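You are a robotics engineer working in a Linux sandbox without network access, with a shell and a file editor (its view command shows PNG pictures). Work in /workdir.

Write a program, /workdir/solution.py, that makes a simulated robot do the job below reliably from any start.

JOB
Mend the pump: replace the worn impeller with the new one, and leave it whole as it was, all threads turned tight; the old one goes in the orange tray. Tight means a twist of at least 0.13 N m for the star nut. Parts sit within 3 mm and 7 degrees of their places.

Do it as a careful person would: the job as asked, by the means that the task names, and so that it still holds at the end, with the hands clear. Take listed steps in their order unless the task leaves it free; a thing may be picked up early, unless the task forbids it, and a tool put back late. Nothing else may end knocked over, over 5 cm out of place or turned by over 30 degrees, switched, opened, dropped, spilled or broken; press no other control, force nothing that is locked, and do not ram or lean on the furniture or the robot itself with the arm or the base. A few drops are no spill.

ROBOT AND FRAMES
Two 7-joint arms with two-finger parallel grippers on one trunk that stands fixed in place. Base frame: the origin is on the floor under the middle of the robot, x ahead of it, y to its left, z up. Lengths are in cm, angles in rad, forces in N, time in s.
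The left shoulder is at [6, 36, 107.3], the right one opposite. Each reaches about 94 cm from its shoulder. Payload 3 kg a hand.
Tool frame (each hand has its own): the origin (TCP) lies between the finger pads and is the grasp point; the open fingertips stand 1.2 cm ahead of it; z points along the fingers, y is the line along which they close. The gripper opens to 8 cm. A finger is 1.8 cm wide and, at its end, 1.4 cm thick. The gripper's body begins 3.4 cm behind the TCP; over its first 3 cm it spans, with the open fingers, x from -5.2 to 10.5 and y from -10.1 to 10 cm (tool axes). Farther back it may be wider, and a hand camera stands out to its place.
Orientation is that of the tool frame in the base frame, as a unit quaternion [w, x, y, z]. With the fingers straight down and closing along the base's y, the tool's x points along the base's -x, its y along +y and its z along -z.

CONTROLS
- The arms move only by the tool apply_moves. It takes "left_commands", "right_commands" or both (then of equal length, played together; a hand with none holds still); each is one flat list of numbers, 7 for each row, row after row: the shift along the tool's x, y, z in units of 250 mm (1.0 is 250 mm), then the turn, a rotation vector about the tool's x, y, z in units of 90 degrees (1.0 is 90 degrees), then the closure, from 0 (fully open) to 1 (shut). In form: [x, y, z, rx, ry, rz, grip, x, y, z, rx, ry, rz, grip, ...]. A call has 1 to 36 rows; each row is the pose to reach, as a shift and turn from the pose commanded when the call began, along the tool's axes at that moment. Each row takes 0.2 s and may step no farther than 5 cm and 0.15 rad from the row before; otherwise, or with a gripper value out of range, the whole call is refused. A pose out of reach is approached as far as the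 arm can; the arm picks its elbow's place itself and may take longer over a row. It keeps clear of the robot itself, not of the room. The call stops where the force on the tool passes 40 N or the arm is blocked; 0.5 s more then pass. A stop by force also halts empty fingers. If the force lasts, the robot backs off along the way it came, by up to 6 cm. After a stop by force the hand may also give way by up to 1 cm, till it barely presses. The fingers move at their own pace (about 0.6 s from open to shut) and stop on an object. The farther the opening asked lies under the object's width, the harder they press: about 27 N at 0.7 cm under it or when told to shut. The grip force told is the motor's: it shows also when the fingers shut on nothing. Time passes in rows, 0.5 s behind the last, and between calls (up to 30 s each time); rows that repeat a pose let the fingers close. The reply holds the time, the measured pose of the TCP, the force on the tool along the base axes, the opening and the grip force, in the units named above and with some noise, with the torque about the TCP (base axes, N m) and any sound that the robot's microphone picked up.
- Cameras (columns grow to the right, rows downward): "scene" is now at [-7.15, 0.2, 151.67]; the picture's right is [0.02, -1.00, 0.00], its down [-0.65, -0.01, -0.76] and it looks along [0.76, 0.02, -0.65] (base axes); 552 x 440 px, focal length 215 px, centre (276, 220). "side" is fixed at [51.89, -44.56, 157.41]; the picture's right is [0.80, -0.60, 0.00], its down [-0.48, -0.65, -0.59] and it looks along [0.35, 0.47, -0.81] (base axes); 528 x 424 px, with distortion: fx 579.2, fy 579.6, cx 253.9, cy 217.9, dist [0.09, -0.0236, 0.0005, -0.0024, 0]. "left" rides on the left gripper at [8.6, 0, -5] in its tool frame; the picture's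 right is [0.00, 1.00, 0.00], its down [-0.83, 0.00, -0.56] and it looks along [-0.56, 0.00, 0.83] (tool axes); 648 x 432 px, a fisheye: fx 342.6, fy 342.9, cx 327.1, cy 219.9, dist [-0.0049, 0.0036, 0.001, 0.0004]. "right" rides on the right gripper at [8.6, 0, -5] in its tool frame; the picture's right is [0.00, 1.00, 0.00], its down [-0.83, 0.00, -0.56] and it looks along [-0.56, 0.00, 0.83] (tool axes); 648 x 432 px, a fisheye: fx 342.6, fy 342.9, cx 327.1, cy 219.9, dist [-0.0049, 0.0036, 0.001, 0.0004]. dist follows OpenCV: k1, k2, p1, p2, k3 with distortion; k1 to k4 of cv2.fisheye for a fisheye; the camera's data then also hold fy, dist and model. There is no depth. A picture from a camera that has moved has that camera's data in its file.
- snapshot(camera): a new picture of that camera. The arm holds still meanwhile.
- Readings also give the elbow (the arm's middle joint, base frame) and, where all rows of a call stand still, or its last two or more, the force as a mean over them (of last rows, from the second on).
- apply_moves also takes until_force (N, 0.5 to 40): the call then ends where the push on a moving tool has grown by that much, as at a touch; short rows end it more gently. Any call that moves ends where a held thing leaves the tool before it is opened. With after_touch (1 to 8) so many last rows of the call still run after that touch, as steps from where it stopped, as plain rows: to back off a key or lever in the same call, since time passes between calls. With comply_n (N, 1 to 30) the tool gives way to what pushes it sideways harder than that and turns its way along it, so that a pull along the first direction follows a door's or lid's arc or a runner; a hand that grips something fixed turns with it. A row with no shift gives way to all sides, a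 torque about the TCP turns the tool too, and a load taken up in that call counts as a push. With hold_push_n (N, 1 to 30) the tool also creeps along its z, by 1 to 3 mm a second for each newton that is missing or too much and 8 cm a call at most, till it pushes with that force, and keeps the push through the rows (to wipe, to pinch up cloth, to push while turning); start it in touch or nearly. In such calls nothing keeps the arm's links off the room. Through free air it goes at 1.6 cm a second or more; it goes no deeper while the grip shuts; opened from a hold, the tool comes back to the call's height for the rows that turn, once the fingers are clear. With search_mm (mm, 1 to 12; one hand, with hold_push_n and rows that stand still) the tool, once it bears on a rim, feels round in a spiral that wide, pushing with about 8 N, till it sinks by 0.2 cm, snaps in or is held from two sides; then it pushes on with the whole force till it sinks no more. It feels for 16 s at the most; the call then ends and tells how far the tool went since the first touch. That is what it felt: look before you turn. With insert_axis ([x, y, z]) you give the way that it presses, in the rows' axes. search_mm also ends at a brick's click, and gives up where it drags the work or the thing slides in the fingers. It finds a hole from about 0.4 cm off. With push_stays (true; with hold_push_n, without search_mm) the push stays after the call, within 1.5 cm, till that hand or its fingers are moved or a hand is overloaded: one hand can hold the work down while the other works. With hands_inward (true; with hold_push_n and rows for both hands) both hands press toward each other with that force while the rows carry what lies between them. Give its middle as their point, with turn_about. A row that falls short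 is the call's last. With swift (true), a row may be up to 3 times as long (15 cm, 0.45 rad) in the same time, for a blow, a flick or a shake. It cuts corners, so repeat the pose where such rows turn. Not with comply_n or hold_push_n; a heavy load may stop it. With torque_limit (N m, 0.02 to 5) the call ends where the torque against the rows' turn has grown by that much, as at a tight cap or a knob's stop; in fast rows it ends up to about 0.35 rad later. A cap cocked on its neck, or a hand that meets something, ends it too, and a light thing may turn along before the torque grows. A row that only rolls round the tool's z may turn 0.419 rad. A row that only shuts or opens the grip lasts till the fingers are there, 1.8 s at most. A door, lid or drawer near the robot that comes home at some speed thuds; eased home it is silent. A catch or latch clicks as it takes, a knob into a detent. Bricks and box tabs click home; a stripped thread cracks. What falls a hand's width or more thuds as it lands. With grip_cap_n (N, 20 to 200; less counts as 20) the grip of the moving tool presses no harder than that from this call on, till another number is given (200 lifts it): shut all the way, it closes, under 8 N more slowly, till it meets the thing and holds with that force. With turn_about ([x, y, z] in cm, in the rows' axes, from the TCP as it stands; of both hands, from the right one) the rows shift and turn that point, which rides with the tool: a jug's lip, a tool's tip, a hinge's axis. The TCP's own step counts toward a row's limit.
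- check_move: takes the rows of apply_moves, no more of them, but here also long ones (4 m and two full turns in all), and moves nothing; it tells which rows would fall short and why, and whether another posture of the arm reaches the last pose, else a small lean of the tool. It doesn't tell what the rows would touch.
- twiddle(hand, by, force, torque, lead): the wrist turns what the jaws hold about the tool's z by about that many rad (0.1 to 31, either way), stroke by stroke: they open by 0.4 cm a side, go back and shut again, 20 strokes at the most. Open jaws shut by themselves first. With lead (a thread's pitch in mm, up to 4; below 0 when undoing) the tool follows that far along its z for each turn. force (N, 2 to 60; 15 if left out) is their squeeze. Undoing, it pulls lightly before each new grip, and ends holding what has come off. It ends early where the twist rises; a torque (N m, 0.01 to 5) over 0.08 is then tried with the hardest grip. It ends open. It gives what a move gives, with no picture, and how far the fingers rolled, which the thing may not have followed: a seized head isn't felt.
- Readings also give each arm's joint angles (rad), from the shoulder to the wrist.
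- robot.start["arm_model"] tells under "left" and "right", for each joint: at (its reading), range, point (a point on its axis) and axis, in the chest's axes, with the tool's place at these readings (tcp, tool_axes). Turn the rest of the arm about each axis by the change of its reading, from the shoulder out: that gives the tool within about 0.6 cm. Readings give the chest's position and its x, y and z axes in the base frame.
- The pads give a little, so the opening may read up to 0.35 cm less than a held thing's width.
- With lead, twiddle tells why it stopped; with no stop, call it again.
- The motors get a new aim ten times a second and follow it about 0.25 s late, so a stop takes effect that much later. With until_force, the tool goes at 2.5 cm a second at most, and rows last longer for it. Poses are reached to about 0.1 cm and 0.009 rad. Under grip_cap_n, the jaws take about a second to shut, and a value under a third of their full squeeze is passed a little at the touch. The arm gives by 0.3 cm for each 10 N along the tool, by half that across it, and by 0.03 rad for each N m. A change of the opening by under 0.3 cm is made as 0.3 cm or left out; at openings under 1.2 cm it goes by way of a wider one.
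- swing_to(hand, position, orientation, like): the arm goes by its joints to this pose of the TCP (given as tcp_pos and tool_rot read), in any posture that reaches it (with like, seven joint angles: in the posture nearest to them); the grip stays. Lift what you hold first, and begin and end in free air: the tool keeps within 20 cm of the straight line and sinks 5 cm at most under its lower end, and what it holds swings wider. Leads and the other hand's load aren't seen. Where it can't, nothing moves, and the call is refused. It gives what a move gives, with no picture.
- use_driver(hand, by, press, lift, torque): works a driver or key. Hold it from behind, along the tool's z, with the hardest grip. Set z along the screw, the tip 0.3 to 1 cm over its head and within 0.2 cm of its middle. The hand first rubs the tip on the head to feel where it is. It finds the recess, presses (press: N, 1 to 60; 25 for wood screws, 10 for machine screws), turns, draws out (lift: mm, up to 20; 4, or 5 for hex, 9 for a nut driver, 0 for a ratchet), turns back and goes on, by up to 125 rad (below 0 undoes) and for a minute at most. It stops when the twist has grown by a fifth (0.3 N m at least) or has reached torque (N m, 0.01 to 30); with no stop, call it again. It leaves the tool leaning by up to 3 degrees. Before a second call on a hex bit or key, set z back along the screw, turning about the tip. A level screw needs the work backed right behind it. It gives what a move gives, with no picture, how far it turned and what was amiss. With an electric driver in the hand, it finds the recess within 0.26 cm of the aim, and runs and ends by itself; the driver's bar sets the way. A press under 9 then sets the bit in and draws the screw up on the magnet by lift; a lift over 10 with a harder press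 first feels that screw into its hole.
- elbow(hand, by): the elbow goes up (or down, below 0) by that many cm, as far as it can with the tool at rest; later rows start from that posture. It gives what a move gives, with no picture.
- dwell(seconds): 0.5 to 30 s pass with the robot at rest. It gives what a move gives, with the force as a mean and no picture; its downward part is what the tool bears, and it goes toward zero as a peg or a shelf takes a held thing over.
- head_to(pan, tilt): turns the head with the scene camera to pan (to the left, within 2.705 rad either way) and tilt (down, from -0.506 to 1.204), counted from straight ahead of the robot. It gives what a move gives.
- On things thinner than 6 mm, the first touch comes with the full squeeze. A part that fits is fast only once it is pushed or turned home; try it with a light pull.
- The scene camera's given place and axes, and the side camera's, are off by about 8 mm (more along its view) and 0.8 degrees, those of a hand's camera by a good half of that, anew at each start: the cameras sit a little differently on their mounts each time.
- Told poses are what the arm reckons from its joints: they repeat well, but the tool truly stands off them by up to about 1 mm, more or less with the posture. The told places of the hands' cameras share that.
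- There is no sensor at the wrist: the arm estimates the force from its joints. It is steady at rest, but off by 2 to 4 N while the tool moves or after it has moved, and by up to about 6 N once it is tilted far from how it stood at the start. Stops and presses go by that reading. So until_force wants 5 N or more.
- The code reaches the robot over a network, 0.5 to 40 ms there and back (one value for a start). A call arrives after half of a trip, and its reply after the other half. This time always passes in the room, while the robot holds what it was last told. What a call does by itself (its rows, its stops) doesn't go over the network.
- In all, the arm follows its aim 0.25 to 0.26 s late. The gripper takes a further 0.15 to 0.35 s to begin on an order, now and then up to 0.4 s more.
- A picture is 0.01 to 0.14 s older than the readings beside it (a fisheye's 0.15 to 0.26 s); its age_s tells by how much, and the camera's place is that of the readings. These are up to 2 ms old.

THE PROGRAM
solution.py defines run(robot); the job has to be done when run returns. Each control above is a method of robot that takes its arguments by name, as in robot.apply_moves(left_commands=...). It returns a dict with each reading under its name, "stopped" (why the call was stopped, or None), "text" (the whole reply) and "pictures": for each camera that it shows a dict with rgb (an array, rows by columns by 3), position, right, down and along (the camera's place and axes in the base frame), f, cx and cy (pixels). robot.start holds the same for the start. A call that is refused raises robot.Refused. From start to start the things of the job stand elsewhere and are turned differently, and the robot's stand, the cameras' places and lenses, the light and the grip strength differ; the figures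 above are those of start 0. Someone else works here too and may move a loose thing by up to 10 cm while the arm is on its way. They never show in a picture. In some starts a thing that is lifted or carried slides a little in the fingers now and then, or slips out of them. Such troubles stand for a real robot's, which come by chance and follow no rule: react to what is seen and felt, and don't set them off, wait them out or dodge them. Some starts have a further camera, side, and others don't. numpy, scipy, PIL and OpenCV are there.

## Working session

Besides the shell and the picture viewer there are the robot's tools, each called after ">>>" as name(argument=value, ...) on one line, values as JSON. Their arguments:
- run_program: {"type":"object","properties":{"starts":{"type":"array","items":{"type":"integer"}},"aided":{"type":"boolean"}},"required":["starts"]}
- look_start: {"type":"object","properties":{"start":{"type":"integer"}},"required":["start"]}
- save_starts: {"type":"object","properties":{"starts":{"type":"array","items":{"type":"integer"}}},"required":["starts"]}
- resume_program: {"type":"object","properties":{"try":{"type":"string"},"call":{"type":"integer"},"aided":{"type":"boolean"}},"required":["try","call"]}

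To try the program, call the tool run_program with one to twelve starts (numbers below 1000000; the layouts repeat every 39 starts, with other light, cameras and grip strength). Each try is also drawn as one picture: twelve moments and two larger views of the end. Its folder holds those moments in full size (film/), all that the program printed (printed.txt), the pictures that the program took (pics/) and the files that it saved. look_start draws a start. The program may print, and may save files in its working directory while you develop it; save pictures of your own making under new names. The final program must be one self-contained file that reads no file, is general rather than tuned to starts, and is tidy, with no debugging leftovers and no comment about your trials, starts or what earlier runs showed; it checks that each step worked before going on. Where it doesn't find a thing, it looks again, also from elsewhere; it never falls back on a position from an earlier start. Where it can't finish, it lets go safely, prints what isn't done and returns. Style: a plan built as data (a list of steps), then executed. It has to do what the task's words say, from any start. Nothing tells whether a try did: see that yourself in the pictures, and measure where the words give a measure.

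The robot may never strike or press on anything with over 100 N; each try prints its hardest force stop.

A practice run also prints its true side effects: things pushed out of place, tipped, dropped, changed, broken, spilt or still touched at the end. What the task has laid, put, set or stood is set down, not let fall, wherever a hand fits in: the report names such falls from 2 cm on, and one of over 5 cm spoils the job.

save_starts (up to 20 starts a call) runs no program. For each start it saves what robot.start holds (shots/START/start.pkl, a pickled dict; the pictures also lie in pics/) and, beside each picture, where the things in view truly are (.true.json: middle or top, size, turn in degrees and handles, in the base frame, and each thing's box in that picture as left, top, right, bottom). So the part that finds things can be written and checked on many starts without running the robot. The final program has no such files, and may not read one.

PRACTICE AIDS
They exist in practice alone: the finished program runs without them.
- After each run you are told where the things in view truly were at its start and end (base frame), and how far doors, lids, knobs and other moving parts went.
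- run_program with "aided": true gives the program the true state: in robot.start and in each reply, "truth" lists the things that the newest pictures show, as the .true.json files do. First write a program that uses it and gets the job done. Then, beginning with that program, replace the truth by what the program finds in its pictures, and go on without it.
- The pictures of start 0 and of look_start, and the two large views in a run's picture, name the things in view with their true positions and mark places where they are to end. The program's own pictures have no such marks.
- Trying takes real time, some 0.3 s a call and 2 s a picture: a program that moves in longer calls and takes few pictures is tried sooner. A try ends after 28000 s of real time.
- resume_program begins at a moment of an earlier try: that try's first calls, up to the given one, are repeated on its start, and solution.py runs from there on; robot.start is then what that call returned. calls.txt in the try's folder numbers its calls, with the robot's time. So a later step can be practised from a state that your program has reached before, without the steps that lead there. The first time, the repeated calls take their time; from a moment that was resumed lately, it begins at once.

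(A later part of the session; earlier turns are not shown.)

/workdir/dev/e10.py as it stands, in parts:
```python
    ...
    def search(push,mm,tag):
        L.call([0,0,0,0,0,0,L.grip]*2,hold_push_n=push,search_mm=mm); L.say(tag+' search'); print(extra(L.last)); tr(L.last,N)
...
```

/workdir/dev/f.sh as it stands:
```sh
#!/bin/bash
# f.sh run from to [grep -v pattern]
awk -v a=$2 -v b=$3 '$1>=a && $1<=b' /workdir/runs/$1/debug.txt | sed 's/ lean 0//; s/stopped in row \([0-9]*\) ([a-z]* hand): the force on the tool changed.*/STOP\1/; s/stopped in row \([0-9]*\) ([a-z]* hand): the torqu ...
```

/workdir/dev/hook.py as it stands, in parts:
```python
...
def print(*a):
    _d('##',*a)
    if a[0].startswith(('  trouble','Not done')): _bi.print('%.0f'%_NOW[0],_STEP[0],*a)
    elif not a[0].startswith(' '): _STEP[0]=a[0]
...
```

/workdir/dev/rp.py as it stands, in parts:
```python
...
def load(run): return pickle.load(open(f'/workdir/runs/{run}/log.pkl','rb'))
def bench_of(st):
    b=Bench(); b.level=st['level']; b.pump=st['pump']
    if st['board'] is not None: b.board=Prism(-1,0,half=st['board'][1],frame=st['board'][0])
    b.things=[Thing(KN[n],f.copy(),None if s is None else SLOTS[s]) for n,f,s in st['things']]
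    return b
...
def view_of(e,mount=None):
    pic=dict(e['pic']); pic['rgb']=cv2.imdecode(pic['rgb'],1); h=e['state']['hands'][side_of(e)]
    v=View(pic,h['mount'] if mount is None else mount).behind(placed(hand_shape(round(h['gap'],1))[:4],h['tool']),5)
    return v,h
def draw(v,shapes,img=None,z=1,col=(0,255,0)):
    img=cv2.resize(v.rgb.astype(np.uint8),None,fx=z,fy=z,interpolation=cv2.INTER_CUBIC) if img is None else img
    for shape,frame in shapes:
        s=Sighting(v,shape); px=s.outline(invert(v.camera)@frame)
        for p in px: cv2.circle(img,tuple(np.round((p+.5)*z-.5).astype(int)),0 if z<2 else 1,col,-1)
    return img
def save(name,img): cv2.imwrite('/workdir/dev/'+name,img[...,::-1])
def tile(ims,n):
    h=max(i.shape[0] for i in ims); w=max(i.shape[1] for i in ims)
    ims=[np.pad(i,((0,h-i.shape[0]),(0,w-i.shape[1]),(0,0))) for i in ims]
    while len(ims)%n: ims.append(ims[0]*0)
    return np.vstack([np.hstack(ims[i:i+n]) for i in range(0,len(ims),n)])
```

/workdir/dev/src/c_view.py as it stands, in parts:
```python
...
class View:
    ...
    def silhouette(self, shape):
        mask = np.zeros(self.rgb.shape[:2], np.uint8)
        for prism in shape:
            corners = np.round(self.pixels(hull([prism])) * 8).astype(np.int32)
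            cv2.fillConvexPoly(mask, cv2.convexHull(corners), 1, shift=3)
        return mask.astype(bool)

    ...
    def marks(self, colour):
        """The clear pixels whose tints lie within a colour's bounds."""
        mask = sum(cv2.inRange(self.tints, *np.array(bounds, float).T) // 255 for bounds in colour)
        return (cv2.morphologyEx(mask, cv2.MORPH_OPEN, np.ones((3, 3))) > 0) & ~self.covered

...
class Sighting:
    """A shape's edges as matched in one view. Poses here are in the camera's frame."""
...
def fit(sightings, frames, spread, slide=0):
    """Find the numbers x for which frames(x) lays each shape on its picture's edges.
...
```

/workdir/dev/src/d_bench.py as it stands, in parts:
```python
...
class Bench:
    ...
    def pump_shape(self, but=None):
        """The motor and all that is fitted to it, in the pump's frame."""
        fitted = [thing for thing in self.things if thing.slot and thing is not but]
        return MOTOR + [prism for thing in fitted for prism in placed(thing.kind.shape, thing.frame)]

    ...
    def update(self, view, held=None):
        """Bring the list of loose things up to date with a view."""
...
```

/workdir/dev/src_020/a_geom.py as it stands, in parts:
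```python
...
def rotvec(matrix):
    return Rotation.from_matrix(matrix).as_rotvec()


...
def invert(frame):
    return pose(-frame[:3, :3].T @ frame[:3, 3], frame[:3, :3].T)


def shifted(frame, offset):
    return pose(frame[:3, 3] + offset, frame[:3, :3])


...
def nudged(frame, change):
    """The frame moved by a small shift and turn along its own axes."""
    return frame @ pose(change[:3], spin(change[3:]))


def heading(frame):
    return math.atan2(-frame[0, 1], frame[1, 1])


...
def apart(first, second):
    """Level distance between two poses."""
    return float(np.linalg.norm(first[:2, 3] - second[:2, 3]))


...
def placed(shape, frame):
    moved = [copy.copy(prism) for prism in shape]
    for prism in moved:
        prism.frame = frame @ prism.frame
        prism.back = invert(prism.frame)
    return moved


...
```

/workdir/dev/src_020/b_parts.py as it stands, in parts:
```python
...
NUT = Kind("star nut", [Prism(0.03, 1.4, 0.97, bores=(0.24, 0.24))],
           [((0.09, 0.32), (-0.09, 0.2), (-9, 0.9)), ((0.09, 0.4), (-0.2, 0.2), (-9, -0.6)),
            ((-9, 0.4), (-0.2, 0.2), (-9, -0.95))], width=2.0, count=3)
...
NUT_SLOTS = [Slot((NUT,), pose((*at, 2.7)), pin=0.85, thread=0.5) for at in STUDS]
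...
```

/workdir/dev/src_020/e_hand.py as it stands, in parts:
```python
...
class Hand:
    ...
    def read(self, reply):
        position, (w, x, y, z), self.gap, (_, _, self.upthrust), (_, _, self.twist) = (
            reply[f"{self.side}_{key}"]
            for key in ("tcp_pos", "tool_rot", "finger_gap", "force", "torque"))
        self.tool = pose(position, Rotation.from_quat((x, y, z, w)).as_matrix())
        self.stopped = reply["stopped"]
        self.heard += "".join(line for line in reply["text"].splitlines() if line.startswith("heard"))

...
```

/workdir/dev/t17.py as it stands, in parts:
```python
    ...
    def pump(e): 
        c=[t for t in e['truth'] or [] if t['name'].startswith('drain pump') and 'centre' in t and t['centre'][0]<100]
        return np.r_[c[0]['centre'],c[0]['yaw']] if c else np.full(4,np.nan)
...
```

```bash
cd /workdir; dev/f.sh 025_start222 305 326 xxx; echo; dev/f.sh 025_start213 305 332 xxx | head -50; echo;  dev/f.sh 025_start212 310 345 ' n[0-9]' | head -40
```

```text
  306.1   108 l n10 [74.1, 26.49, 76.59] yaw -10 gap 2.03 F [-0.3, -0.7, 1.3] UF6 STOP7
  307.2   109 l n1 [74.1, 26.49, 76.59] yaw -10 gap 2.9 F [-0.2, -0.7, 1.3]  
  308.5   110 l n4 [74.08, 26.53, 80.59] yaw -10 gap 2.9 F [-0.5, -0.3, 0.2]  
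  308.5 pic 111
  308.5     things oran(87,3) new (69,-2) star(80,27) star(74,26)
  308.5     fit locate [-0.054, -0.018, 0.0, -0.0] [0.67]
  308.5 ## take off star nut 3
  312.6   112 l n16 [86.2, 15.93, 88.2] yaw 48 lean 22 gap 2.9 F [-1.9, 0.8, 0.5]  
  312.6 pic 113
  312.6     things oran(87,3) new (69,-2) star(74,26) star(80,27)
  312.6     fit refit_pump [0.029, 0.013, 0.0, -0.001] [0.79]
  312.6 ##   trouble: the star nut is not as it should be
  317.3   114 l n13 [77.22, 15.66, 106.02] yaw -0 gap 8.01 F [0.5, 1.6, 0.2]  
  318.1   115 l n1 [77.22, 15.66, 106.01] yaw -0 gap 8.01 F [0.4, 1.6, 0.1]  
  318.1 pic 116
  320.9   117 l n10 [82.79, 14.1, 89.05] yaw 35 gap 8.01 F [-0.7, 0.9, -0.4]  
  320.9 pic 118
  320.9     fit in_its_slot [0.007, -0.004, -0.025, 0.0] [0.68]
  320.9     fit in_its_slot [0.004, -0.005, -0.249, 0.0] [0.7]
  320.9     fit in_its_slot [0.001, 0.001, 0.014, 0.0] [0.35]
  320.9     fit in_its_slot [0.001, -0.002, -0.112, -0.0] [0.36]
  323.5   119 l n8 [86.25, 15.96, 88.3] yaw 48 lean 22 gap 2.9 F [-1.1, -0.1, 0.7]  
  324.2   120 l n1 [86.26, 15.97, 88.31] yaw 48 lean 22 gap 2.9 F [-1.0, 0.0, 0.6]  
  324.2 pic 121
  324.2     fit refit_pump [-0.008, -0.036, 0.0, -0.001] [0.78]
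  324.2 ##   trouble: the star nut is not as it should be

  305.7   109 l n10 [69.04, 10.9, 76.65] yaw -20 gap 1.93 F [-0.5, 0.7, -0.5] UF6 STOP6
  306.8   110 l n1 [69.03, 10.9, 76.65] yaw -20 gap 2.93 F [-0.6, 0.5, -0.7]  
  308.1   111 l n4 [69.01, 10.87, 80.67] yaw -20 gap 2.93 F [0.9, -0.8, -1.5]  
  308.1 pic 112
  308.1     things oran(84,-14) new (72,-19) star(69,11) star(75,12)
  308.1     fit locate [-0.023, 0.002, -0.0, 0.0] [0.72]
  308.1 ## take off star nut 3
  312.7   113 l n17 [81.43, 1.27, 88.27] yaw 36 lean 27 gap 2.93 F [0.0, -0.5, -0.7]  
  312.7 pic 114
  312.7     fit refit_pump [-0.167, -0.066, -0.0, 0.012] [0.36]
  312.7     fit refit_pump [-0.167, -0.061, -0.0, 0.014] [0.36]
  312.7     fit refit_pump [-0.225, -0.13, 0.0, -0.018] [0.4]
  312.7     fit refit_pump [-0.21, -0.121, -0.0, 0.004] [0.41]
  312.7     fit refit_pump [-0.198, -0.002, -0.0, 0.008] [0.39]
  312.7     fit refit_pump [-0.216, -0.12, 0.0, 0.018] [0.42]
  312.7     fit refit_pump [-0.183, -0.099, -0.0, -0.004] [0.39]
  312.7     fit refit_pump [-0.204, -0.005, -0.0, 0.009] [0.39]
  312.7     fit refit_pump [-0.205, -0.117, -0.0, -0.009] [0.37]
  312.7     fit refit_pump [-0.167, 0.022, 0.0, -0.003] [0.4]
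  312.7 ##   trouble: the star nut is not as it should be
  324.4   115 l n12 [71.93, 0.96, 106.02] yaw 0 gap 8.0 F [0.1, 0.6, -1.7]  
  325.1   116 l n1 [71.93, 0.96, 106.01] yaw 0 gap 8.0 F [0.1, 0.5, -1.7]  
  325.1 pic 117
  327.9   118 l n10 [77.0, -0.46, 89.08] yaw 24 gap 8.0 F [0.4, -0.6, -1.4]  
  327.9 pic 119
  327.9     fit in_its_slot [-0.0, 0.002, 0.032, -0.0] [0.23]
  327.9     fit in_its_slot [0.001, -0.005, -0.054, -0.0] [0.22]
  327.9     fit in_its_slot [-0.002, 0.006, 0.068, 0.0] [0.32]
  327.9     fit in_its_slot [0.0, 0.002, 0.032, 0.0] [0.3]
  330.7   120 l n9 [81.46, 1.24, 88.46] yaw 36 lean 27 gap 2.9 F [1.1, -0.2, -1.5]  
  331.4   121 l n1 [81.45, 1.24, 88.46] yaw 36 lean 27 gap 2.9 F [1.1, -0.2, -1.5]  
  331.4 pic 122
  331.4     fit refit_pump [-0.112, 0.022, -0.0, 0.008] [0.45]
  331.4     fit refit_pump [-0.112, 0.021, -0.0, 0.012] [0.45]
  331.4     fit refit_pump [-0.224, -0.132, -0.0, -0.007] [0.36]
  331.4     fit refit_pump [-0.231, -0.139, -0.0, -0.002] [0.41]
  331.4     fit refit_pump [-0.203, -0.01, -0.0, 0.001] [0.4]
  331.4     fit refit_pump [-0.229, -0.134, -0.0, 0.019] [0.39]
  331.4     fit refit_pump [-0.213, -0.124, -0.0, 0.004] [0.34]
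  331.4     fit refit_pump [-0.191, 0.005, 0.0, 0.017] [0.41]
  331.4     fit refit_pump [-0.229, -0.131, -0.0, -0.004] [0.36]
  331.4     fit refit_pump [-0.229, -0.136, -0.0, -0.005] [0.33]
  331.4 ##   trouble: the star nut is not as it should be

  313.3 pic 111
  313.3     things oran(88,0) new (70,-8) star(79,22) star(73,22)
  313.3     fit locate [-0.053, 0.049, 0.0, 0.0] [0.59]
  313.3 ## take off star nut 3
  317.5 pic 113
  317.5     fit refit_pump [-0.024, -0.038, -0.0, -0.004] [0.79]
  317.5 ##   trouble: the star nut is not as it should be
  322.7 pic 116
  325.6 pic 118
  325.6     fit in_its_slot [0.003, -0.007, -0.005, -0.0] [0.75]
  325.6     fit in_its_slot [0.0, -0.008, -0.246, 0.0] [0.72]
  325.6     fit in_its_slot [0.004, -0.006, 0.019, 0.0] [0.43]
  325.6     fit in_its_slot [0.003, -0.005, 0.017, -0.0] [0.36]
  329.0 pic 121
  329.0     fit refit_pump [0.032, 0.008, -0.0, 0.001] [0.85]
  329.0 ##   trouble: the star nut is not as it should be
  334.6 pic 124
  337.5 pic 126
  337.5     fit in_its_slot [-0.008, 0.015, -0.013, -0.0] [0.78]
  340.8 pic 129
  340.8     fit refit_pump [-0.016, 0.001, -0.0, -0.001] [0.82]
  340.8     fit in_its_slot [-0.001, 0.005, -0.015, 0.0] [0.61]
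```

```bash
cd /workdir; dev/f.sh 025_start220 0 740 ' pic |fit | n[0-9]' | tail -32; grep -n "passed its limit" -B6 -A4 runs/025_start219/debug.txt | cut -c1-170
```

```text
  457.6     things oran(87,-9) new (70,-6) star(75,22) star(81,22) star(78,26)
  457.6 ## take off the housing
  462.5     things oran(87,-9) new (70,-6) star(75,22) star(78,27) star(80,17)
  491.2     things oran(87,-9) hous(74,32) new (70,-6) star(75,22) star(78,27) star(80,17)
  491.2 ## pull off the keeper
  495.2     things oran(87,-9) hous(74,32) new (70,-6) star(80,17) star(75,22) star(78,27)
  511.3     things oran(87,-9) hous(74,32) new (70,-6) star(75,22) star(78,27) star(80,17)
  518.7     things oran(87,-9) hous(74,32) new (70,-6) keep(81,22) star(75,22) star(78,27) star(80,17)
  518.7 ## put the worn impeller in the tray
  524.4     things oran(87,-9) hous(74,32) new (70,-6) keep(81,22) star(80,17) star(75,22) star(78,27)
  550.2     things oran(87,-9) hous(74,32) new (70,-6) worn(77,-1) keep(81,22) star(80,17) star(75,22) star(78,27)
  581.4     things oran(87,-9) hous(74,32) new (70,-6) worn(77,-0) keep(81,22) star(80,17) star(75,22) star(78,27)
  593.2     things oran(87,-9) hous(74,32) new (70,-6) keep(81,22) star(80,17) star(75,22) star(78,27)
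  601.5     things oran(87,-8) hous(74,32) new (70,-6) worn(87,-8) keep(81,22) star(80,17) star(75,22) star(78,27)
  601.5 ## put on the new impeller
  629.0     things oran(87,-8) hous(74,32) worn(87,-8) keep(81,22) star(80,17) star(75,22) star(78,27)
  638.3 ## press on the keeper
  645.3     things oran(87,-8) hous(74,32) worn(87,-8) keep(81,22) star(75,22) star(78,27) star(80,17)
  659.0     things oran(87,-8) hous(74,32) worn(87,-8) star(80,17) star(75,22) star(78,27)
  671.5        bow: [-0.68, -41.49, 138.79] | left joints allow a turn about the tool's z of: [4.014, -2.269] | the left tool went since the first tou
  680.6 ## put on the housing
  685.7     things oran(87,-8) hous(74,32) worn(87,-8) star(75,22) star(78,27) star(80,17)
  702.3     things oran(87,-8) worn(87,-8) star(78,27) star(80,17) star(75,22)
  712.9 ## screw on star nut 1
  712.9 ##   trouble: neither hand can take the star nut there
  720.5 ##   trouble: neither hand can take the star nut there
  724.7 ##   trouble: neither hand can take the star nut there
  728.9 ##   trouble: neither hand can take the star nut there
  732.9     things oran(87,-8) worn(87,-8) star(78,27) star(75,22) star(80,17)
  732.9 ##   trouble: neither hand can take the star nut there
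  737.1 ##   trouble: neither hand can take the star nut there
  737.1 ## Not done: screw on star nut 1; screw on star nut 2; screw on star nut 3; go over star nut 1 again; go over star nut 2 again; go over star n
8-    5.4 ## feel the board's height
9-   10.1   4 l n12 [76.29, 21.6, 82.58] yaw -60 lean 0 gap 0.0 F [-0.5, 0.6, -1.0]  
10-   10.8   5 l n1 [76.3, 21.6, 82.6] yaw -60 lean 0 gap 0.0 F [-0.5, 0.3, -0.9]  
11-   10.8 pic 6
12-   12.6   7 l n3 [76.29, 21.56, 82.58] yaw -60 lean 0 gap 0.0 F [-1.2, 1.2, -0.3]  
13-   17.1   8 l n20 [76.28, 21.56, 78.55] yaw -60 lean 0 gap 0.0 F [-0.4, 0.9, 0.0] {'until_force': 6} 
14:   20.3   9 l n20 [76.36, 21.48, 76.37] yaw -60 lean 0 gap 0.0 F [0.6, 1.4, 0.5] {'until_force': 6} stopped in row 14 (left hand): the force on the tool passed its lim
15-   21.4   10 l n3 [76.35, 21.48, 76.95] yaw -60 lean 0 gap 0.0 F [-0.2, 1.1, 0.6]  
16-   24.1   11 l n14 [76.37, 21.46, 76.38] yaw -60 lean 0 gap 0.0 F [-0.8, 0.4, -0.4] {'until_force': 6} stopped in row 11 (left hand): the force on the tool changed by 
17-   24.1 ## find the loose things
18-   25.4   12 l n4 [76.36, 21.53, 82.17] yaw -60 lean 0 gap 0.0 F [1.0, 2.0, -0.5]  
```

```bash
cd /workdir; grep "fit fit_mount" runs/025_start213/debug.txt | cut -c1-150; python3 - <<'E'
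exec(open('/workdir/dev/rp.py').read())
ims=[]
for run,i in (('025_start222',113),('025_start212',113),('025_start213',114)):
    e=load(run)['log'][i-1]; v,h=view_of(e); b=bench_of(e['state'])
    b.update(v); m=v.marks(NUT.colour)
    img=draw(v,[(b.pump_shape(),b.pump)])
    ims.append(img); o=v.rgb.astype(np.uint8).copy(); o[m]=(255,0,255); ims.append(o)
    sil=v.silhouette(placed(NUT.shape,b.pump@NUT_SLOTS[2].seat))
    print(run,np.percentile(v.tints[sil],[10,30,50,70,90],axis=0).round(2).T.tolist(), h['mount'][:3,3].round(2))
save('v.png',tile(ims,2))
E
```

```text
   41.9     fit fit_mount [0.001, 0.042, -0.663, -0.011, 0.01, -0.008, 0.166, 0.338, 0.009] [0.77, 0.75, 0.73, 0.87]
   41.9     fit fit_mount [-0.044, -0.015, -0.012, -0.001, 0.003, -0.005, 0.006, 0.003, 0.007] [0.75, 0.76, 0.74, 0.88]
025_start222 [[0.24, 0.27, 0.3, 0.39, 0.47], [-0.2, -0.16, -0.13, -0.09, -0.07], [-0.96, -0.86, -0.63, -0.43, -0.32]] [-0.26 -0.09 -0.16]
025_start212 [[0.24, 0.28, 0.32, 0.44, 0.58], [-0.25, -0.2, -0.16, -0.11, -0.07], [-0.95, -0.82, -0.72, -0.34, -0.21]] [-0.18 -0.11  0.42]
025_start213 [[0.25, 0.27, 0.28, 0.34, 0.42], [-0.18, -0.12, -0.1, -0.08, -0.05], [-1.15, -0.93, -0.53, -0.31, 0.6]] [-0.04  0.03 -0.67]
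```

View /workdir/dev/v.png

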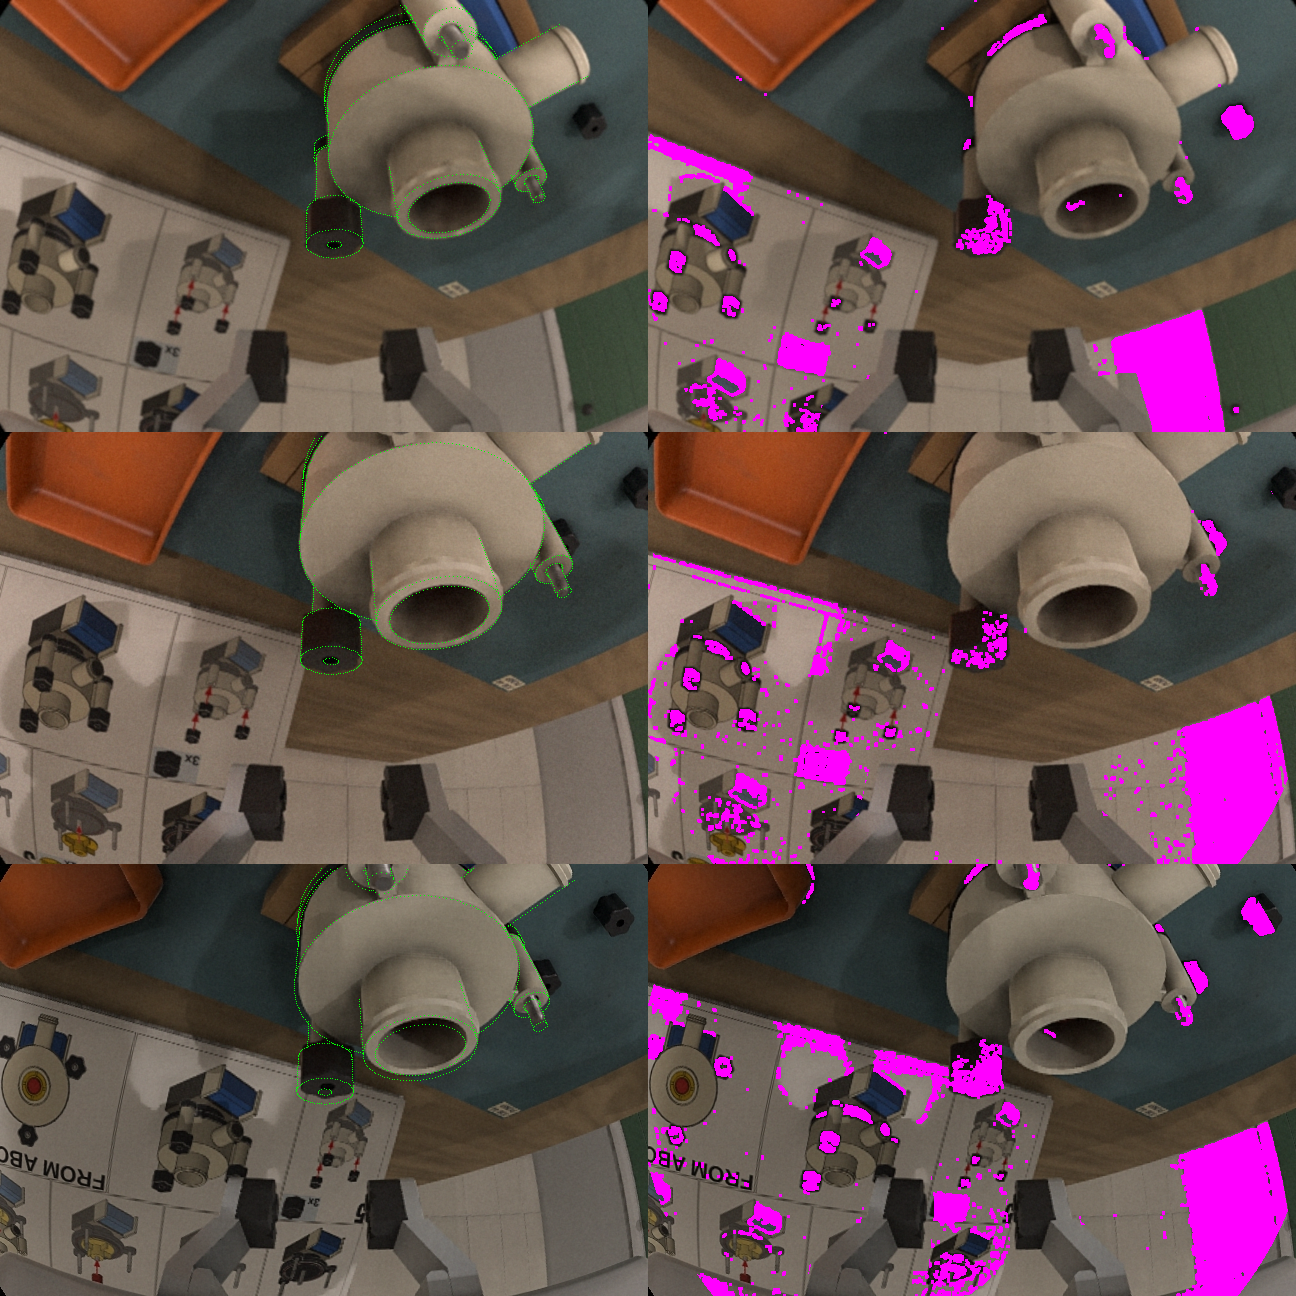

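```bash
cd /workdir; python3 - <<'E'
exec(open('/workdir/dev/rp.py').read())
for r in sorted(os.listdir('runs')):
    if r[:3] in('020','024','025'):
        st=load(r)['state']; m=st['hands'][0]['mount']; print(r,'level %.2f'%st['level'],m[:3,3].round(2),np.degrees(rotvec(m[:3,:3])).round(1), open(f'runs/{r}/debug.txt').read().split('fit fit_mount')[2].split('\n')[0].split('] ')[1] if open(f'runs/{r}/debug.txt').read().count('fit fit_mount')>1 else '')
E
dev/f.sh 025_start213 5 28 ' pic |fit '
```

```text
020_start141 level 75.08 [-0.14 -0.21 -0.99] [0.1 0.  0.2] [0.76, 0.74, 0.79, 0.86]
020_start143 level 75.14 [0.4  0.68 0.19] [-0.2  0.5  0. ] [0.8, 0.74, 0.72, 0.82]
020_start144 level 75.12 [ 0.24  0.18 -0.44] [-0.2  0.1  0.3] [0.75, 0.77, 0.76, 0.81]
020_start146 level 75.15 [0.15 0.47 0.25] [-0.6  0.2  0.2] [0.73, 0.72, 0.76, 0.79]
020_start147 level 75.12 [ 0.35 -0.71 -0.01] [0.3 0.3 0.3] [0.8, 0.78, 0.74, 0.85]
020_start148 level 75.10 [-0.16  0.32  0.53] [ 0.2 -0.9 -0.1] [0.76, 0.74, 0.77, 0.82]
020_start149 level 75.13 [-0.36  0.01  0.4 ] [-0.3 -0.6  0.2] [0.75, 0.75, 0.78, 0.83]
020_start150 level 75.15 [-0.31  0.52  1.18] [-0.5 -0.2  0.2] [0.45, 0.43, 0.43, 0.73]
020_start151 level 75.11 [ 0.25  0.   -0.28] [-0.1 -0.1 -0.5] [0.73, 0.69, 0.79, 0.84]
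020_start152 level 75.16 [0.39 0.22 0.47] [-0.4 -0.2 -0.2] [0.77, 0.72, 0.74, 0.83]
020_start153 level 75.17 [-0.09  0.61  0.45] [ 0.2  0.3 -0.2] [0.79, 0.76, 0.8, 0.84]
020_start154 level 75.05 [-0.32  0.35  0.24] [-0.  -0.1  0.3] [0.78, 0.75, 0.81, 0.83]
024_start194 level 75.20 [-0.14 -0.17  0.15] [ 0.1  0.  -0.4] [0.73, 0.73, 0.75, 0.84]
024_start200 level 75.15 [ 0.08  0.65 -0.72] [-0.2  0.1 -0.2] [0.78, 0.78, 0.78, 0.86]
024_start201 level 75.12 [-0.07 -0.38  0.36] [ 0.1  0.5 -0.4] [0.78, 0.74, 0.79, 0.86]
024_start202 level 75.12 [ 0.19  0.5  -0.54] [ 0.1 -0.3  0.3] [0.74, 0.73, 0.77, 0.81]
024_start203 level 75.11 [-0.34  0.29 -1.01] [-0.3  0.4 -0.1] [0.72, 0.73, 0.77, 0.83]
024_start204 level 75.11 [-0.38 -0.21 -0.68] [ 0.1  0.5 -0.3] [0.72, 0.7, 0.74, 0.78]
024_start205 level 75.17 [0.51 0.13 0.34] [-0.5  0.1 -0.1] [0.73, 0.72, 0.76, 0.84]
024_start206 level 75.11 [ 0.3  -0.13 -0.6 ] [-0.5 -0.5  0.5] [0.78, 0.72, 0.77, 0.82]
024_start207 level 75.19 [-0.07 -0.08 -0.31] [ 0.4 -0.3 -0.1] [0.72, 0.75, 0.75, 0.82]
024_start208 level 75.13 [-0.12 -0.28  0.29] [-0.5  0.1 -0.6] [0.72, 0.73, 0.75, 0.8]
024_start209 level 75.10 [ 0.22 -0.12  0.53] [-0.3  0.2  0.2] [0.79, 0.75, 0.77, 0.85]
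024_start210 level 75.12 [-0.25  0.54 -1.  ] [-0.1  0.3 -0.2] [0.77, 0.75, 0.77, 0.83]
025_start211 level 75.13 [-0.5   0.43  0.29] [-0.6  0.5 -0.3] [0.77, 0.78, 0.8, 0.86]
025_start212 level 75.09 [-0.18 -0.11  0.42] [-0.3 -0.1 -0.2] [0.75, 0.75, 0.75, 0.83]
025_start213 level 75.20 [-0.04  0.03 -0.67] [-0.7  0.7 -0.7] [0.75, 0.76, 0.74, 0.88]
025_start214 level 75.14 [0.23 0.58 0.28] [ 0.4 -0.4 -0.4] [0.74, 0.71, 0.76, 0.8]
025_start215 level 75.16 [0.16 0.39 0.35] [-0.4  0.4 -0.1] [0.77, 0.74, 0.77, 0.82]
025_start216 level 75.11 [-0.49 -0.08 -0.43] [-0.1  0.3 -0.4] [0.73, 0.71, 0.68, 0.78]
025_start217 level 75.11 [0.07 0.24 0.54] [-0.2  0.6 -0.2] [0.73, 0.69, 0.75, 0.8]
025_start218 level 75.14 [ 0.13 -0.36 -0.47] [-0.6 -0.2  0. ] [0.73, 0.74, 0.74, 0.81]
025_start219 level 75.18 [ 0.09 -0.07 -0.05] [-0.1  0.2 -0.1] [0.79, 0.75, 0.8, 0.83]
025_start220 level 75.05 [-0.13 -0.11  0.28] [ 0.3 -0.5  0.7] [0.71, 0.76, 0.72, 0.82]
025_start221 level 75.11 [ 0.16  0.25 -0.35] [-0.1  0.4 -0.3] [0.77, 0.75, 0.73, 0.86]
025_start222 level 75.14 [-0.26 -0.09 -0.16] [0.3 0.4 0.1] [0.73, 0.75, 0.74, 0.8]
    9.5   4 l n11 [71.96, 10.91, 82.59] yaw -30 gap 0.0 F [0.4, 1.5, -2.0]  
   10.2   5 l n1 [71.96, 10.91, 82.6] yaw -30 gap 0.0 F [0.4, 1.5, -2.0]  
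   11.7   7 l n3 [72.08, 10.91, 82.49] yaw -30 gap 0.0 F [-0.3, -0.2, -0.8]  
   16.2   8 l n20 [72.02, 10.92, 78.56] yaw -30 gap 0.0 F [-0.3, 1.0, -0.2] UF6 
   19.4   9 l n20 [72.0, 10.85, 76.4] yaw -30 gap 0.0 F [-0.2, 1.0, 0.1] UF6 STOP13
   20.5   10 l n3 [71.99, 10.85, 76.98] yaw -30 gap 0.0 F [0.0, -0.2, -1.5]  
   23.0   11 l n14 [72.04, 10.84, 76.4] yaw -30 gap 0.0 F [0.2, 0.6, -0.2] UF6 STOP10
   23.0 ## find the loose things
   24.4   12 l n4 [72.06, 10.86, 82.2] yaw -30 gap 0.0 F [-0.3, 0.2, -0.9]  
```

```bash
cd /workdir; cat > dev/t27.py <<'E'
exec(open('/workdir/dev/rp.py').read())
for run in sys.argv[1:]:
    L=load(run)['log']; n=0
    for i,e in enumerate(L):
        if e['name']!='snapshot' or e['state']['pump'] is None or not e['state']['hands'][0]['cal']: continue
        v,h=view_of(e); b=bench_of(e['state'])
        lean=math.degrees(math.acos(min(1,-h['tool'][2,2])))
        if apart(h['tool'],b.pump)>6 or h['load'] or h['tool'][2,3]>95: continue
        if lean<5 and n>=3 : continue
        n+=1
        if n>6: break
        s=Sighting(v,b.pump_shape())
        x,sh=fit([s],lambda x:[invert(v.camera)@nudged(b.pump,x)],(.3,.3,.3,.01,.01,.01),slide=10)
        print(run,i+1,'lean %.0f yaw %.0f'%(lean,math.degrees(heading(h['tool']))),x[:3].round(2),np.degrees(x[3:]).round(1),np.round(sh,2),'age',e['pic'].get('age_s'))
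E
python3 dev/t27.py 025_start213 025_start222 025_start221 025_start216 024_start207
```

```text
025_start213 27 lean 0 yaw -72 [-0.06 -0.05  0.02] [-0.5 -0.2  0.1] [0.77] age 0.191
025_start213 53 lean 0 yaw -100 [-0.05 -0.02  0.01] [-0.5 -0.  -0.2] [0.78] age 0.209
025_start213 71 lean 0 yaw -12 [ 0.1  -0.11 -0.03] [-0.  -0.1 -0.1] [0.75] age 0.189
025_start213 114 lean 27 yaw 36 [-0.01  0.1  -0.24] [-0.2  0.1  0.2] [0.88] age 0.206
025_start213 122 lean 27 yaw 36 [-0.01  0.09 -0.25] [-0.2 -0.   0.2] [0.8] age 0.182
025_start213 130 lean 27 yaw 36 [-0.05  0.07 -0.28] [-0.3 -0.   0.2] [0.77] age 0.203
025_start222 26 lean 0 yaw -72 [ 0.   -0.01  0.03] [0.  0.1 0.1] [0.71] age 0.195
025_start222 52 lean 0 yaw -100 [-0.03  0.    0.01] [-0.   0.1  0. ] [0.74] age 0.187
025_start222 70 lean 0 yaw -12 [-0.02  0.02  0.02] [-0.   0.1 -0.1] [0.68] age 0.196
025_start222 113 lean 22 yaw 48 [ 0.02 -0.01  0.02] [-0.1  0.1  0. ] [0.79] age 0.187
025_start222 121 lean 22 yaw 48 [-0.02 -0.05  0.01] [-0.1  0.1  0. ] [0.79] age 0.208
025_start222 129 lean 22 yaw 48 [-0.02 -0.02  0.02] [-0.   0.   0.1] [0.77] age 0.211
025_start221 26 lean 0 yaw -72 [0.02 0.   0.03] [-0.   0.   0.1] [0.77] age 0.189
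025_start221 52 lean 0 yaw -100 [-0.08 -0.03 -0.  ] [ 0.1  0.1 -0. ] [0.78] age 0.207
025_start221 70 lean 0 yaw -12 [ 0.01  0.01 -0.03] [-0.   0.  -0.1] [0.73] age 0.182
025_start221 113 lean 27 yaw 36 [0.03 0.01 0.02] [ 0.2  0.  -0. ] [0.86] age 0.203
025_start221 141 lean 11 yaw -20 [ 0.09 -0.07 -0.  ] [-0.  -0.   0.4] [0.82] age 0.19
025_start221 200 lean 22 yaw -60 [-0.    0.   -0.05] [-0.1  0.1 -0. ] [0.76] age 0.184
025_start216 26 lean 0 yaw -72 [-0.03  0.02  0.01] [-0.   0.2 -0.1] [0.71] age 0.201
025_start216 52 lean 0 yaw -100 [-0.03 -0.04  0.  ] [ 0.   0.2 -0.1] [0.74] age 0.195
025_start216 70 lean 0 yaw -12 [-0.    0.03 -0.02] [-0.   0.1 -0.1] [0.65] age 0.205
025_start216 113 lean 27 yaw 36 [ 0.06 -0.01 -0.03] [-0.   0.1 -0. ] [0.81] age 0.208
025_start216 141 lean 11 yaw -20 [ 0.1  -0.06 -0.02] [-0.1  0.  -0.3] [0.74] age 0.186
025_start216 200 lean 22 yaw -60 [-0.01 -0.03 -0.03] [-0.2  0.2  0. ] [0.74] age 0.206
024_start207 26 lean 0 yaw -72 [-0.04  0.03  0.02] [0.  0.1 0.1] [0.75] age 0.192
024_start207 52 lean 0 yaw -100 [-0.03 -0.05 -0.01] [ 0.1  0.1 -0.1] [0.76] age 0.205
024_start207 70 lean 0 yaw -12 [ 0.01  0.01 -0.06] [-0.   0.1 -0.1] [0.74] age 0.183
024_start207 113 lean 27 yaw 36 [ 0.02 -0.04  0.01] [-0.   0.1 -0.1] [0.85] age 0.182
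024_start207 141 lean 22 yaw -10 [ 0.07 -0.05  0.01] [-0.1 -0.   0.7] [0.75] age 0.186
024_start207 155 lean 11 yaw 0 [-0.02 -0.02 -0.01] [-0.   0.1  0.2] [0.76] age 0.21
```

```bash
cd /workdir; cat > dev/t28.py <<'E'
exec(open('/workdir/dev/rp.py').read())
run=sys.argv[1]; L=load(run)['log']; S=[]
for i,e in enumerate(L[:int(sys.argv[2])]):
    if e['name']!='snapshot' or e['state']['pump'] is None: continue
    v,h=view_of(e); b=bench_of(e['state'])
    if apart(h['tool'],b.pump)>6 or h['load'] or i<12: continue
    S.append((i+1,Sighting(v,b.pump_shape()),h)); pump=b.pump; mount=h['mount']
def frames(x):
    cam=nudged(mount,x[:6]); P=nudged(pump,x[6:12])
    return [invert(s.view.told@cam)@shifted(P,sl) for (_,s,_),sl in zip(S,x[12:].reshape(-1,3))]
x,sh=fit([s for _,s,_ in S],frames,[.4,.4,.7,.01,.01,.01,.3,.3,.3,.005,.005,.02]+[0.05]*3*len(S),10)
print('mount',mount[:3,3].round(2),x[:3].round(2),np.degrees(x[3:6]).round(2),'pump',pump[:3,3].round(2),x[6:9].round(2),np.degrees(x[9:12]).round(2))
for (i,s,h),sl,q in zip(S,x[12:].reshape(-1,3),sh): print(i,h['tool'][:3,3].round(1),'yaw %.0f lean %.0f'%(math.degrees(heading(h['tool'])),math.degrees(math.acos(min(1,-h['tool'][2,2])))),sl.round(2),round(q,2), np.round(L[i-2].get('left_joint angles',0),2))
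E
python3 dev/t28.py 025_start213 135;  python3 dev/t28.py 025_start221 120
```

```text
mount [-0.04  0.03 -0.67] [ 0.04 -0.02  0.08] [ 0.16 -0.14  0.04] pump [77.17  1.21 79.8 ] [-0.03  0.1  -0.19] [-0.26  0.06 -0.  ]
16 [76.9  3.4 89.1] yaw -176 lean 0 [0.04 0.02 0.15] 0.76 [ 0.11  1.07  0.6   1.   -0.55  1.21 -2.44]
18 [78.6  2.7 89.1] yaw -76 lean 0 [0.06 0.   0.04] 0.74 [ 0.29  1.14  0.33  0.75 -0.31  1.28 -0.81]
20 [76.9 -0.7 89.1] yaw 24 lean 0 [0.04 0.05 0.01] 0.73 [ 0.43  1.11  0.1   0.78 -0.09  1.25  0.92]
22 [ 71.9   1.  106. ] yaw 0 lean 0 [ 0.01 -0.04  0.  ] 0.88 [ 0.34  0.7   0.24  1.08 -0.16  1.37  0.56]
24 [ 71.9   1.  106. ] yaw 0 lean 0 [ 0.02 -0.03  0.01] 0.86 [ 0.34  0.71  0.24  1.07 -0.16  1.38  0.56]
27 [74.9 -2.1 88.1] yaw -72 lean 0 [-0.01 -0.02  0.09] 0.79 [ 0.31  1.07  0.37  0.93 -0.35  1.19 -0.62]
53 [74.7 -2.2 88.4] yaw -100 lean 0 [-0.05 -0.04  0.09] 0.77 [ 0.28  1.08  0.44  0.94 -0.42  1.21 -1.09]
71 [74.6  4.7 88.1] yaw -12 lean 0 [ 0.02 -0.13  0.05] 0.75 [ 0.28  0.88  0.22  1.25 -0.2   1.03  0.32]
97 [74.7  4.6 88.4] yaw -30 lean 0 [ 0.02 -0.1   0.08] 0.79 [ 0.22  0.89  0.32  1.23 -0.28  1.06  0.04]
114 [81.4  1.3 88.3] yaw 36 lean 27 [ 0.04  0.03 -0.11] 0.87 [ 0.59  1.11 -0.17  0.89 -0.34  0.98  1.32]
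117 [ 71.9   1.  106. ] yaw 0 lean 0 [-0.04 -0.01 -0.01] 0.79 [ 0.39  0.7   0.16  1.07 -0.1   1.38  0.53]
119 [77.  -0.5 89.1] yaw 24 lean 0 [-0.02  0.09 -0.01] 0.77 [ 0.44  1.1   0.07  0.8  -0.07  1.24  0.91]
122 [81.4  1.2 88.5] yaw 36 lean 27 [ 0.03  0.02 -0.12] 0.8 [ 0.61  1.12 -0.2   0.88 -0.3   0.98  1.31]
125 [ 71.9   1.  105.9] yaw -0 lean 0 [-0.05  0.01 -0.02] 0.81 [ 0.41  0.7   0.12  1.09 -0.08  1.36  0.52]
127 [76.9 -0.5 89.1] yaw 24 lean 0 [-0.03  0.07 -0.02] 0.77 [ 0.46  1.11  0.04  0.77 -0.04  1.26  0.9 ]
130 [81.4  1.3 88.4] yaw 36 lean 27 [-0.   -0.   -0.16] 0.76 [ 0.62  1.11 -0.23  0.91 -0.28  0.96  1.31]
133 [ 71.8   1.  106. ] yaw -0 lean 0 [-0.06  0.01 -0.03] 0.81 [ 0.43  0.69  0.09  1.09 -0.06  1.36  0.51]
135 [77.  -0.5 89.1] yaw 24 lean 0 [-0.03  0.07 -0.04] 0.76 [ 0.47  1.11  0.01  0.78 -0.02  1.25  0.9 ]
mount [ 0.16  0.25 -0.35] [-0.05  0.04 -0.06] [ 0.    0.13 -0.16] pump [76.93  1.16 79.71] [ 0.03 -0.06  0.07] [0.04 0.06 0.21]
15 [76.7  3.2 89. ] yaw -176 lean 0 [ 0.03  0.   -0.01] 0.77 [ 0.13  1.06  0.56  1.   -0.52  1.21 -2.45]
17 [78.5  2.4 89.1] yaw -76 lean 0 [ 0.01 -0.01 -0.  ] 0.75 [ 0.3   1.13  0.3   0.76 -0.29  1.27 -0.81]
19 [76.8 -1.1 89. ] yaw 23 lean 0 [ 0.02 -0.02  0.02] 0.73 [ 0.45  1.12  0.07  0.77 -0.06  1.26  0.91]
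21 [ 71.7   0.8 106. ] yaw -0 lean 0 [0.01 0.01 0.  ] 0.86 [ 0.37  0.7   0.19  1.09 -0.13  1.37  0.55]
23 [ 71.8   0.8 106. ] yaw -0 lean 0 [-0.01  0.   -0.01] 0.84 [ 0.37  0.7   0.19  1.08 -0.13  1.37  0.55]
26 [74.5 -2.3 88. ] yaw -72 lean 0 [0.02 0.   0.03] 0.77 [ 0.33  1.05  0.34  0.96 -0.31  1.18 -0.63]
52 [74.6 -2.4 88.4] yaw -100 lean 0 [-0.04 -0.03  0.  ] 0.78 [ 0.28  1.07  0.44  0.94 -0.42  1.2  -1.09]
70 [74.6  4.5 88. ] yaw -12 lean 0 [-0.01 -0.03 -0.02] 0.74 [ 0.3   0.88  0.2   1.24 -0.18  1.04  0.3 ]
96 [74.5  4.5 88.3] yaw -30 lean 0 [-0.01  0.05 -0.02] 0.78 [ 0.26  0.88  0.25  1.24 -0.23  1.05  0.02]
113 [81.2  1.2 88.2] yaw 36 lean 27 [-0.01  0.02  0.01] 0.86 [ 0.61  1.1  -0.2   0.92 -0.31  0.96  1.32]
```

```bash
cd /workdir; python3 dev/t18.py 015 016 017 018 019 020 2>&1 | grep " move " | cut -c1-150; python3 - <<'E'
import glob,re,numpy as np
X=[]
for f in sorted(glob.glob('/workdir/runs/02[045]_*/debug.txt')):
    x=[eval(re.search(r'(\[.*?\]) (\[.*?\])',l).group(1))+eval(re.search(r'(\[.*?\]) (\[.*?\])',l).group(2)) for l in open(f) if 'fit measure_load' in l]
    X+=x
    if 'start213' in f: print(np.round(x,2)[:,[0,1,2,6]].tolist())
X=np.array(X); print(len(X)); print(np.percentile(X[:,[0,1,2,6]],[0,1,5,50,95,99,100],axis=0).round(2).T)
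E
```

```text
016_start0 23 find the loose thing move new impeller [79.4, 12.8, 76.1] -102.0 -> [79.2, 14.3, 76.1] -102.0 tilt 1 tcp 
016_start0 27 find the loose thing move new impeller [79.2, 14.3, 76.1] -102.0 -> [78.3, 20.1, 76.1] -94.0 tilt 0 tcp 
016_start1 899 screw on star nut 3 move star nut [74.5, 19.5, 83.2] -138.0 -> [74.9, 19.3, 83.5] -138.0 tilt 3 tcp 
018_start51 755 screw on star nut 2 move star nut [79.7, 25.5, 75.8] 150.0 -> [84.7, 31.4, 75.8] 161.0 tilt 1 tcp 
018_start51 756 screw on star nut 2 move star nut [84.7, 31.4, 75.8] 161.0 -> [85.1, 31.7, 75.8] 146.0 tilt 0 tcp 
018_start56 561 press on the keeper move impeller keeper [69.7, 15.4, 75.8] -91.0 -> [74.7, 19.5, 75.8] -111.0 tilt 0 tcp 
019_start125 861 screw on star nut 3 move star nut [69.5, 22.1, 75.8] 0.0 -> [63.0, 19.7, 75.8] -4.0 tilt 0 tcp 
019_start130 563 put on the housing move pump housing [74.9, 29.6, 77.4] -90.0 -> [71.4, 38.5, 77.4] -82.0 tilt 0 tcp 
019_start133 551 press on the keeper move impeller keeper [55.4, 20.5, 75.1] -83.0 -> [70.1, 22.5, 0.7] -109.0 tilt 0 tcp 
019_start137 567 put on the housing move pump housing [76.2, 28.8, 77.4] -90.0 -> [76.4, 37.0, 77.4] -92.0 tilt 0 tcp 
020_start147 28 find the loose thing move new impeller [76.7, 10.5, 76.1] -58.0 -> [77.0, 15.7, 76.1] -56.0 tilt 0 tcp 
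020_start149 872 screw on star nut 3 move star nut [81.7, 22.4, 75.8] 74.0 -> [79.4, 17.7, 75.8] 83.0 tilt 0 tcp 
020_start150 929 screw on star nut 3 move star nut [79.7, 31.0, 75.8] -92.0 -> [80.5, 25.5, 75.8] -86.0 tilt 0 tcp 
[[-0.0, -0.0, -0.01, 0.7], [-0.03, -0.01, -0.05, 0.67]]
427
[[-0.1  -0.09 -0.06 -0.01  0.03  0.04  0.07]
 [-0.08 -0.07 -0.05  0.    0.06  0.09  0.11]
 [-0.18 -0.11 -0.08 -0.01  0.04  0.08  0.15]
 [ 0.47  0.52  0.58  0.75  0.97  1.    1.  ]]
```

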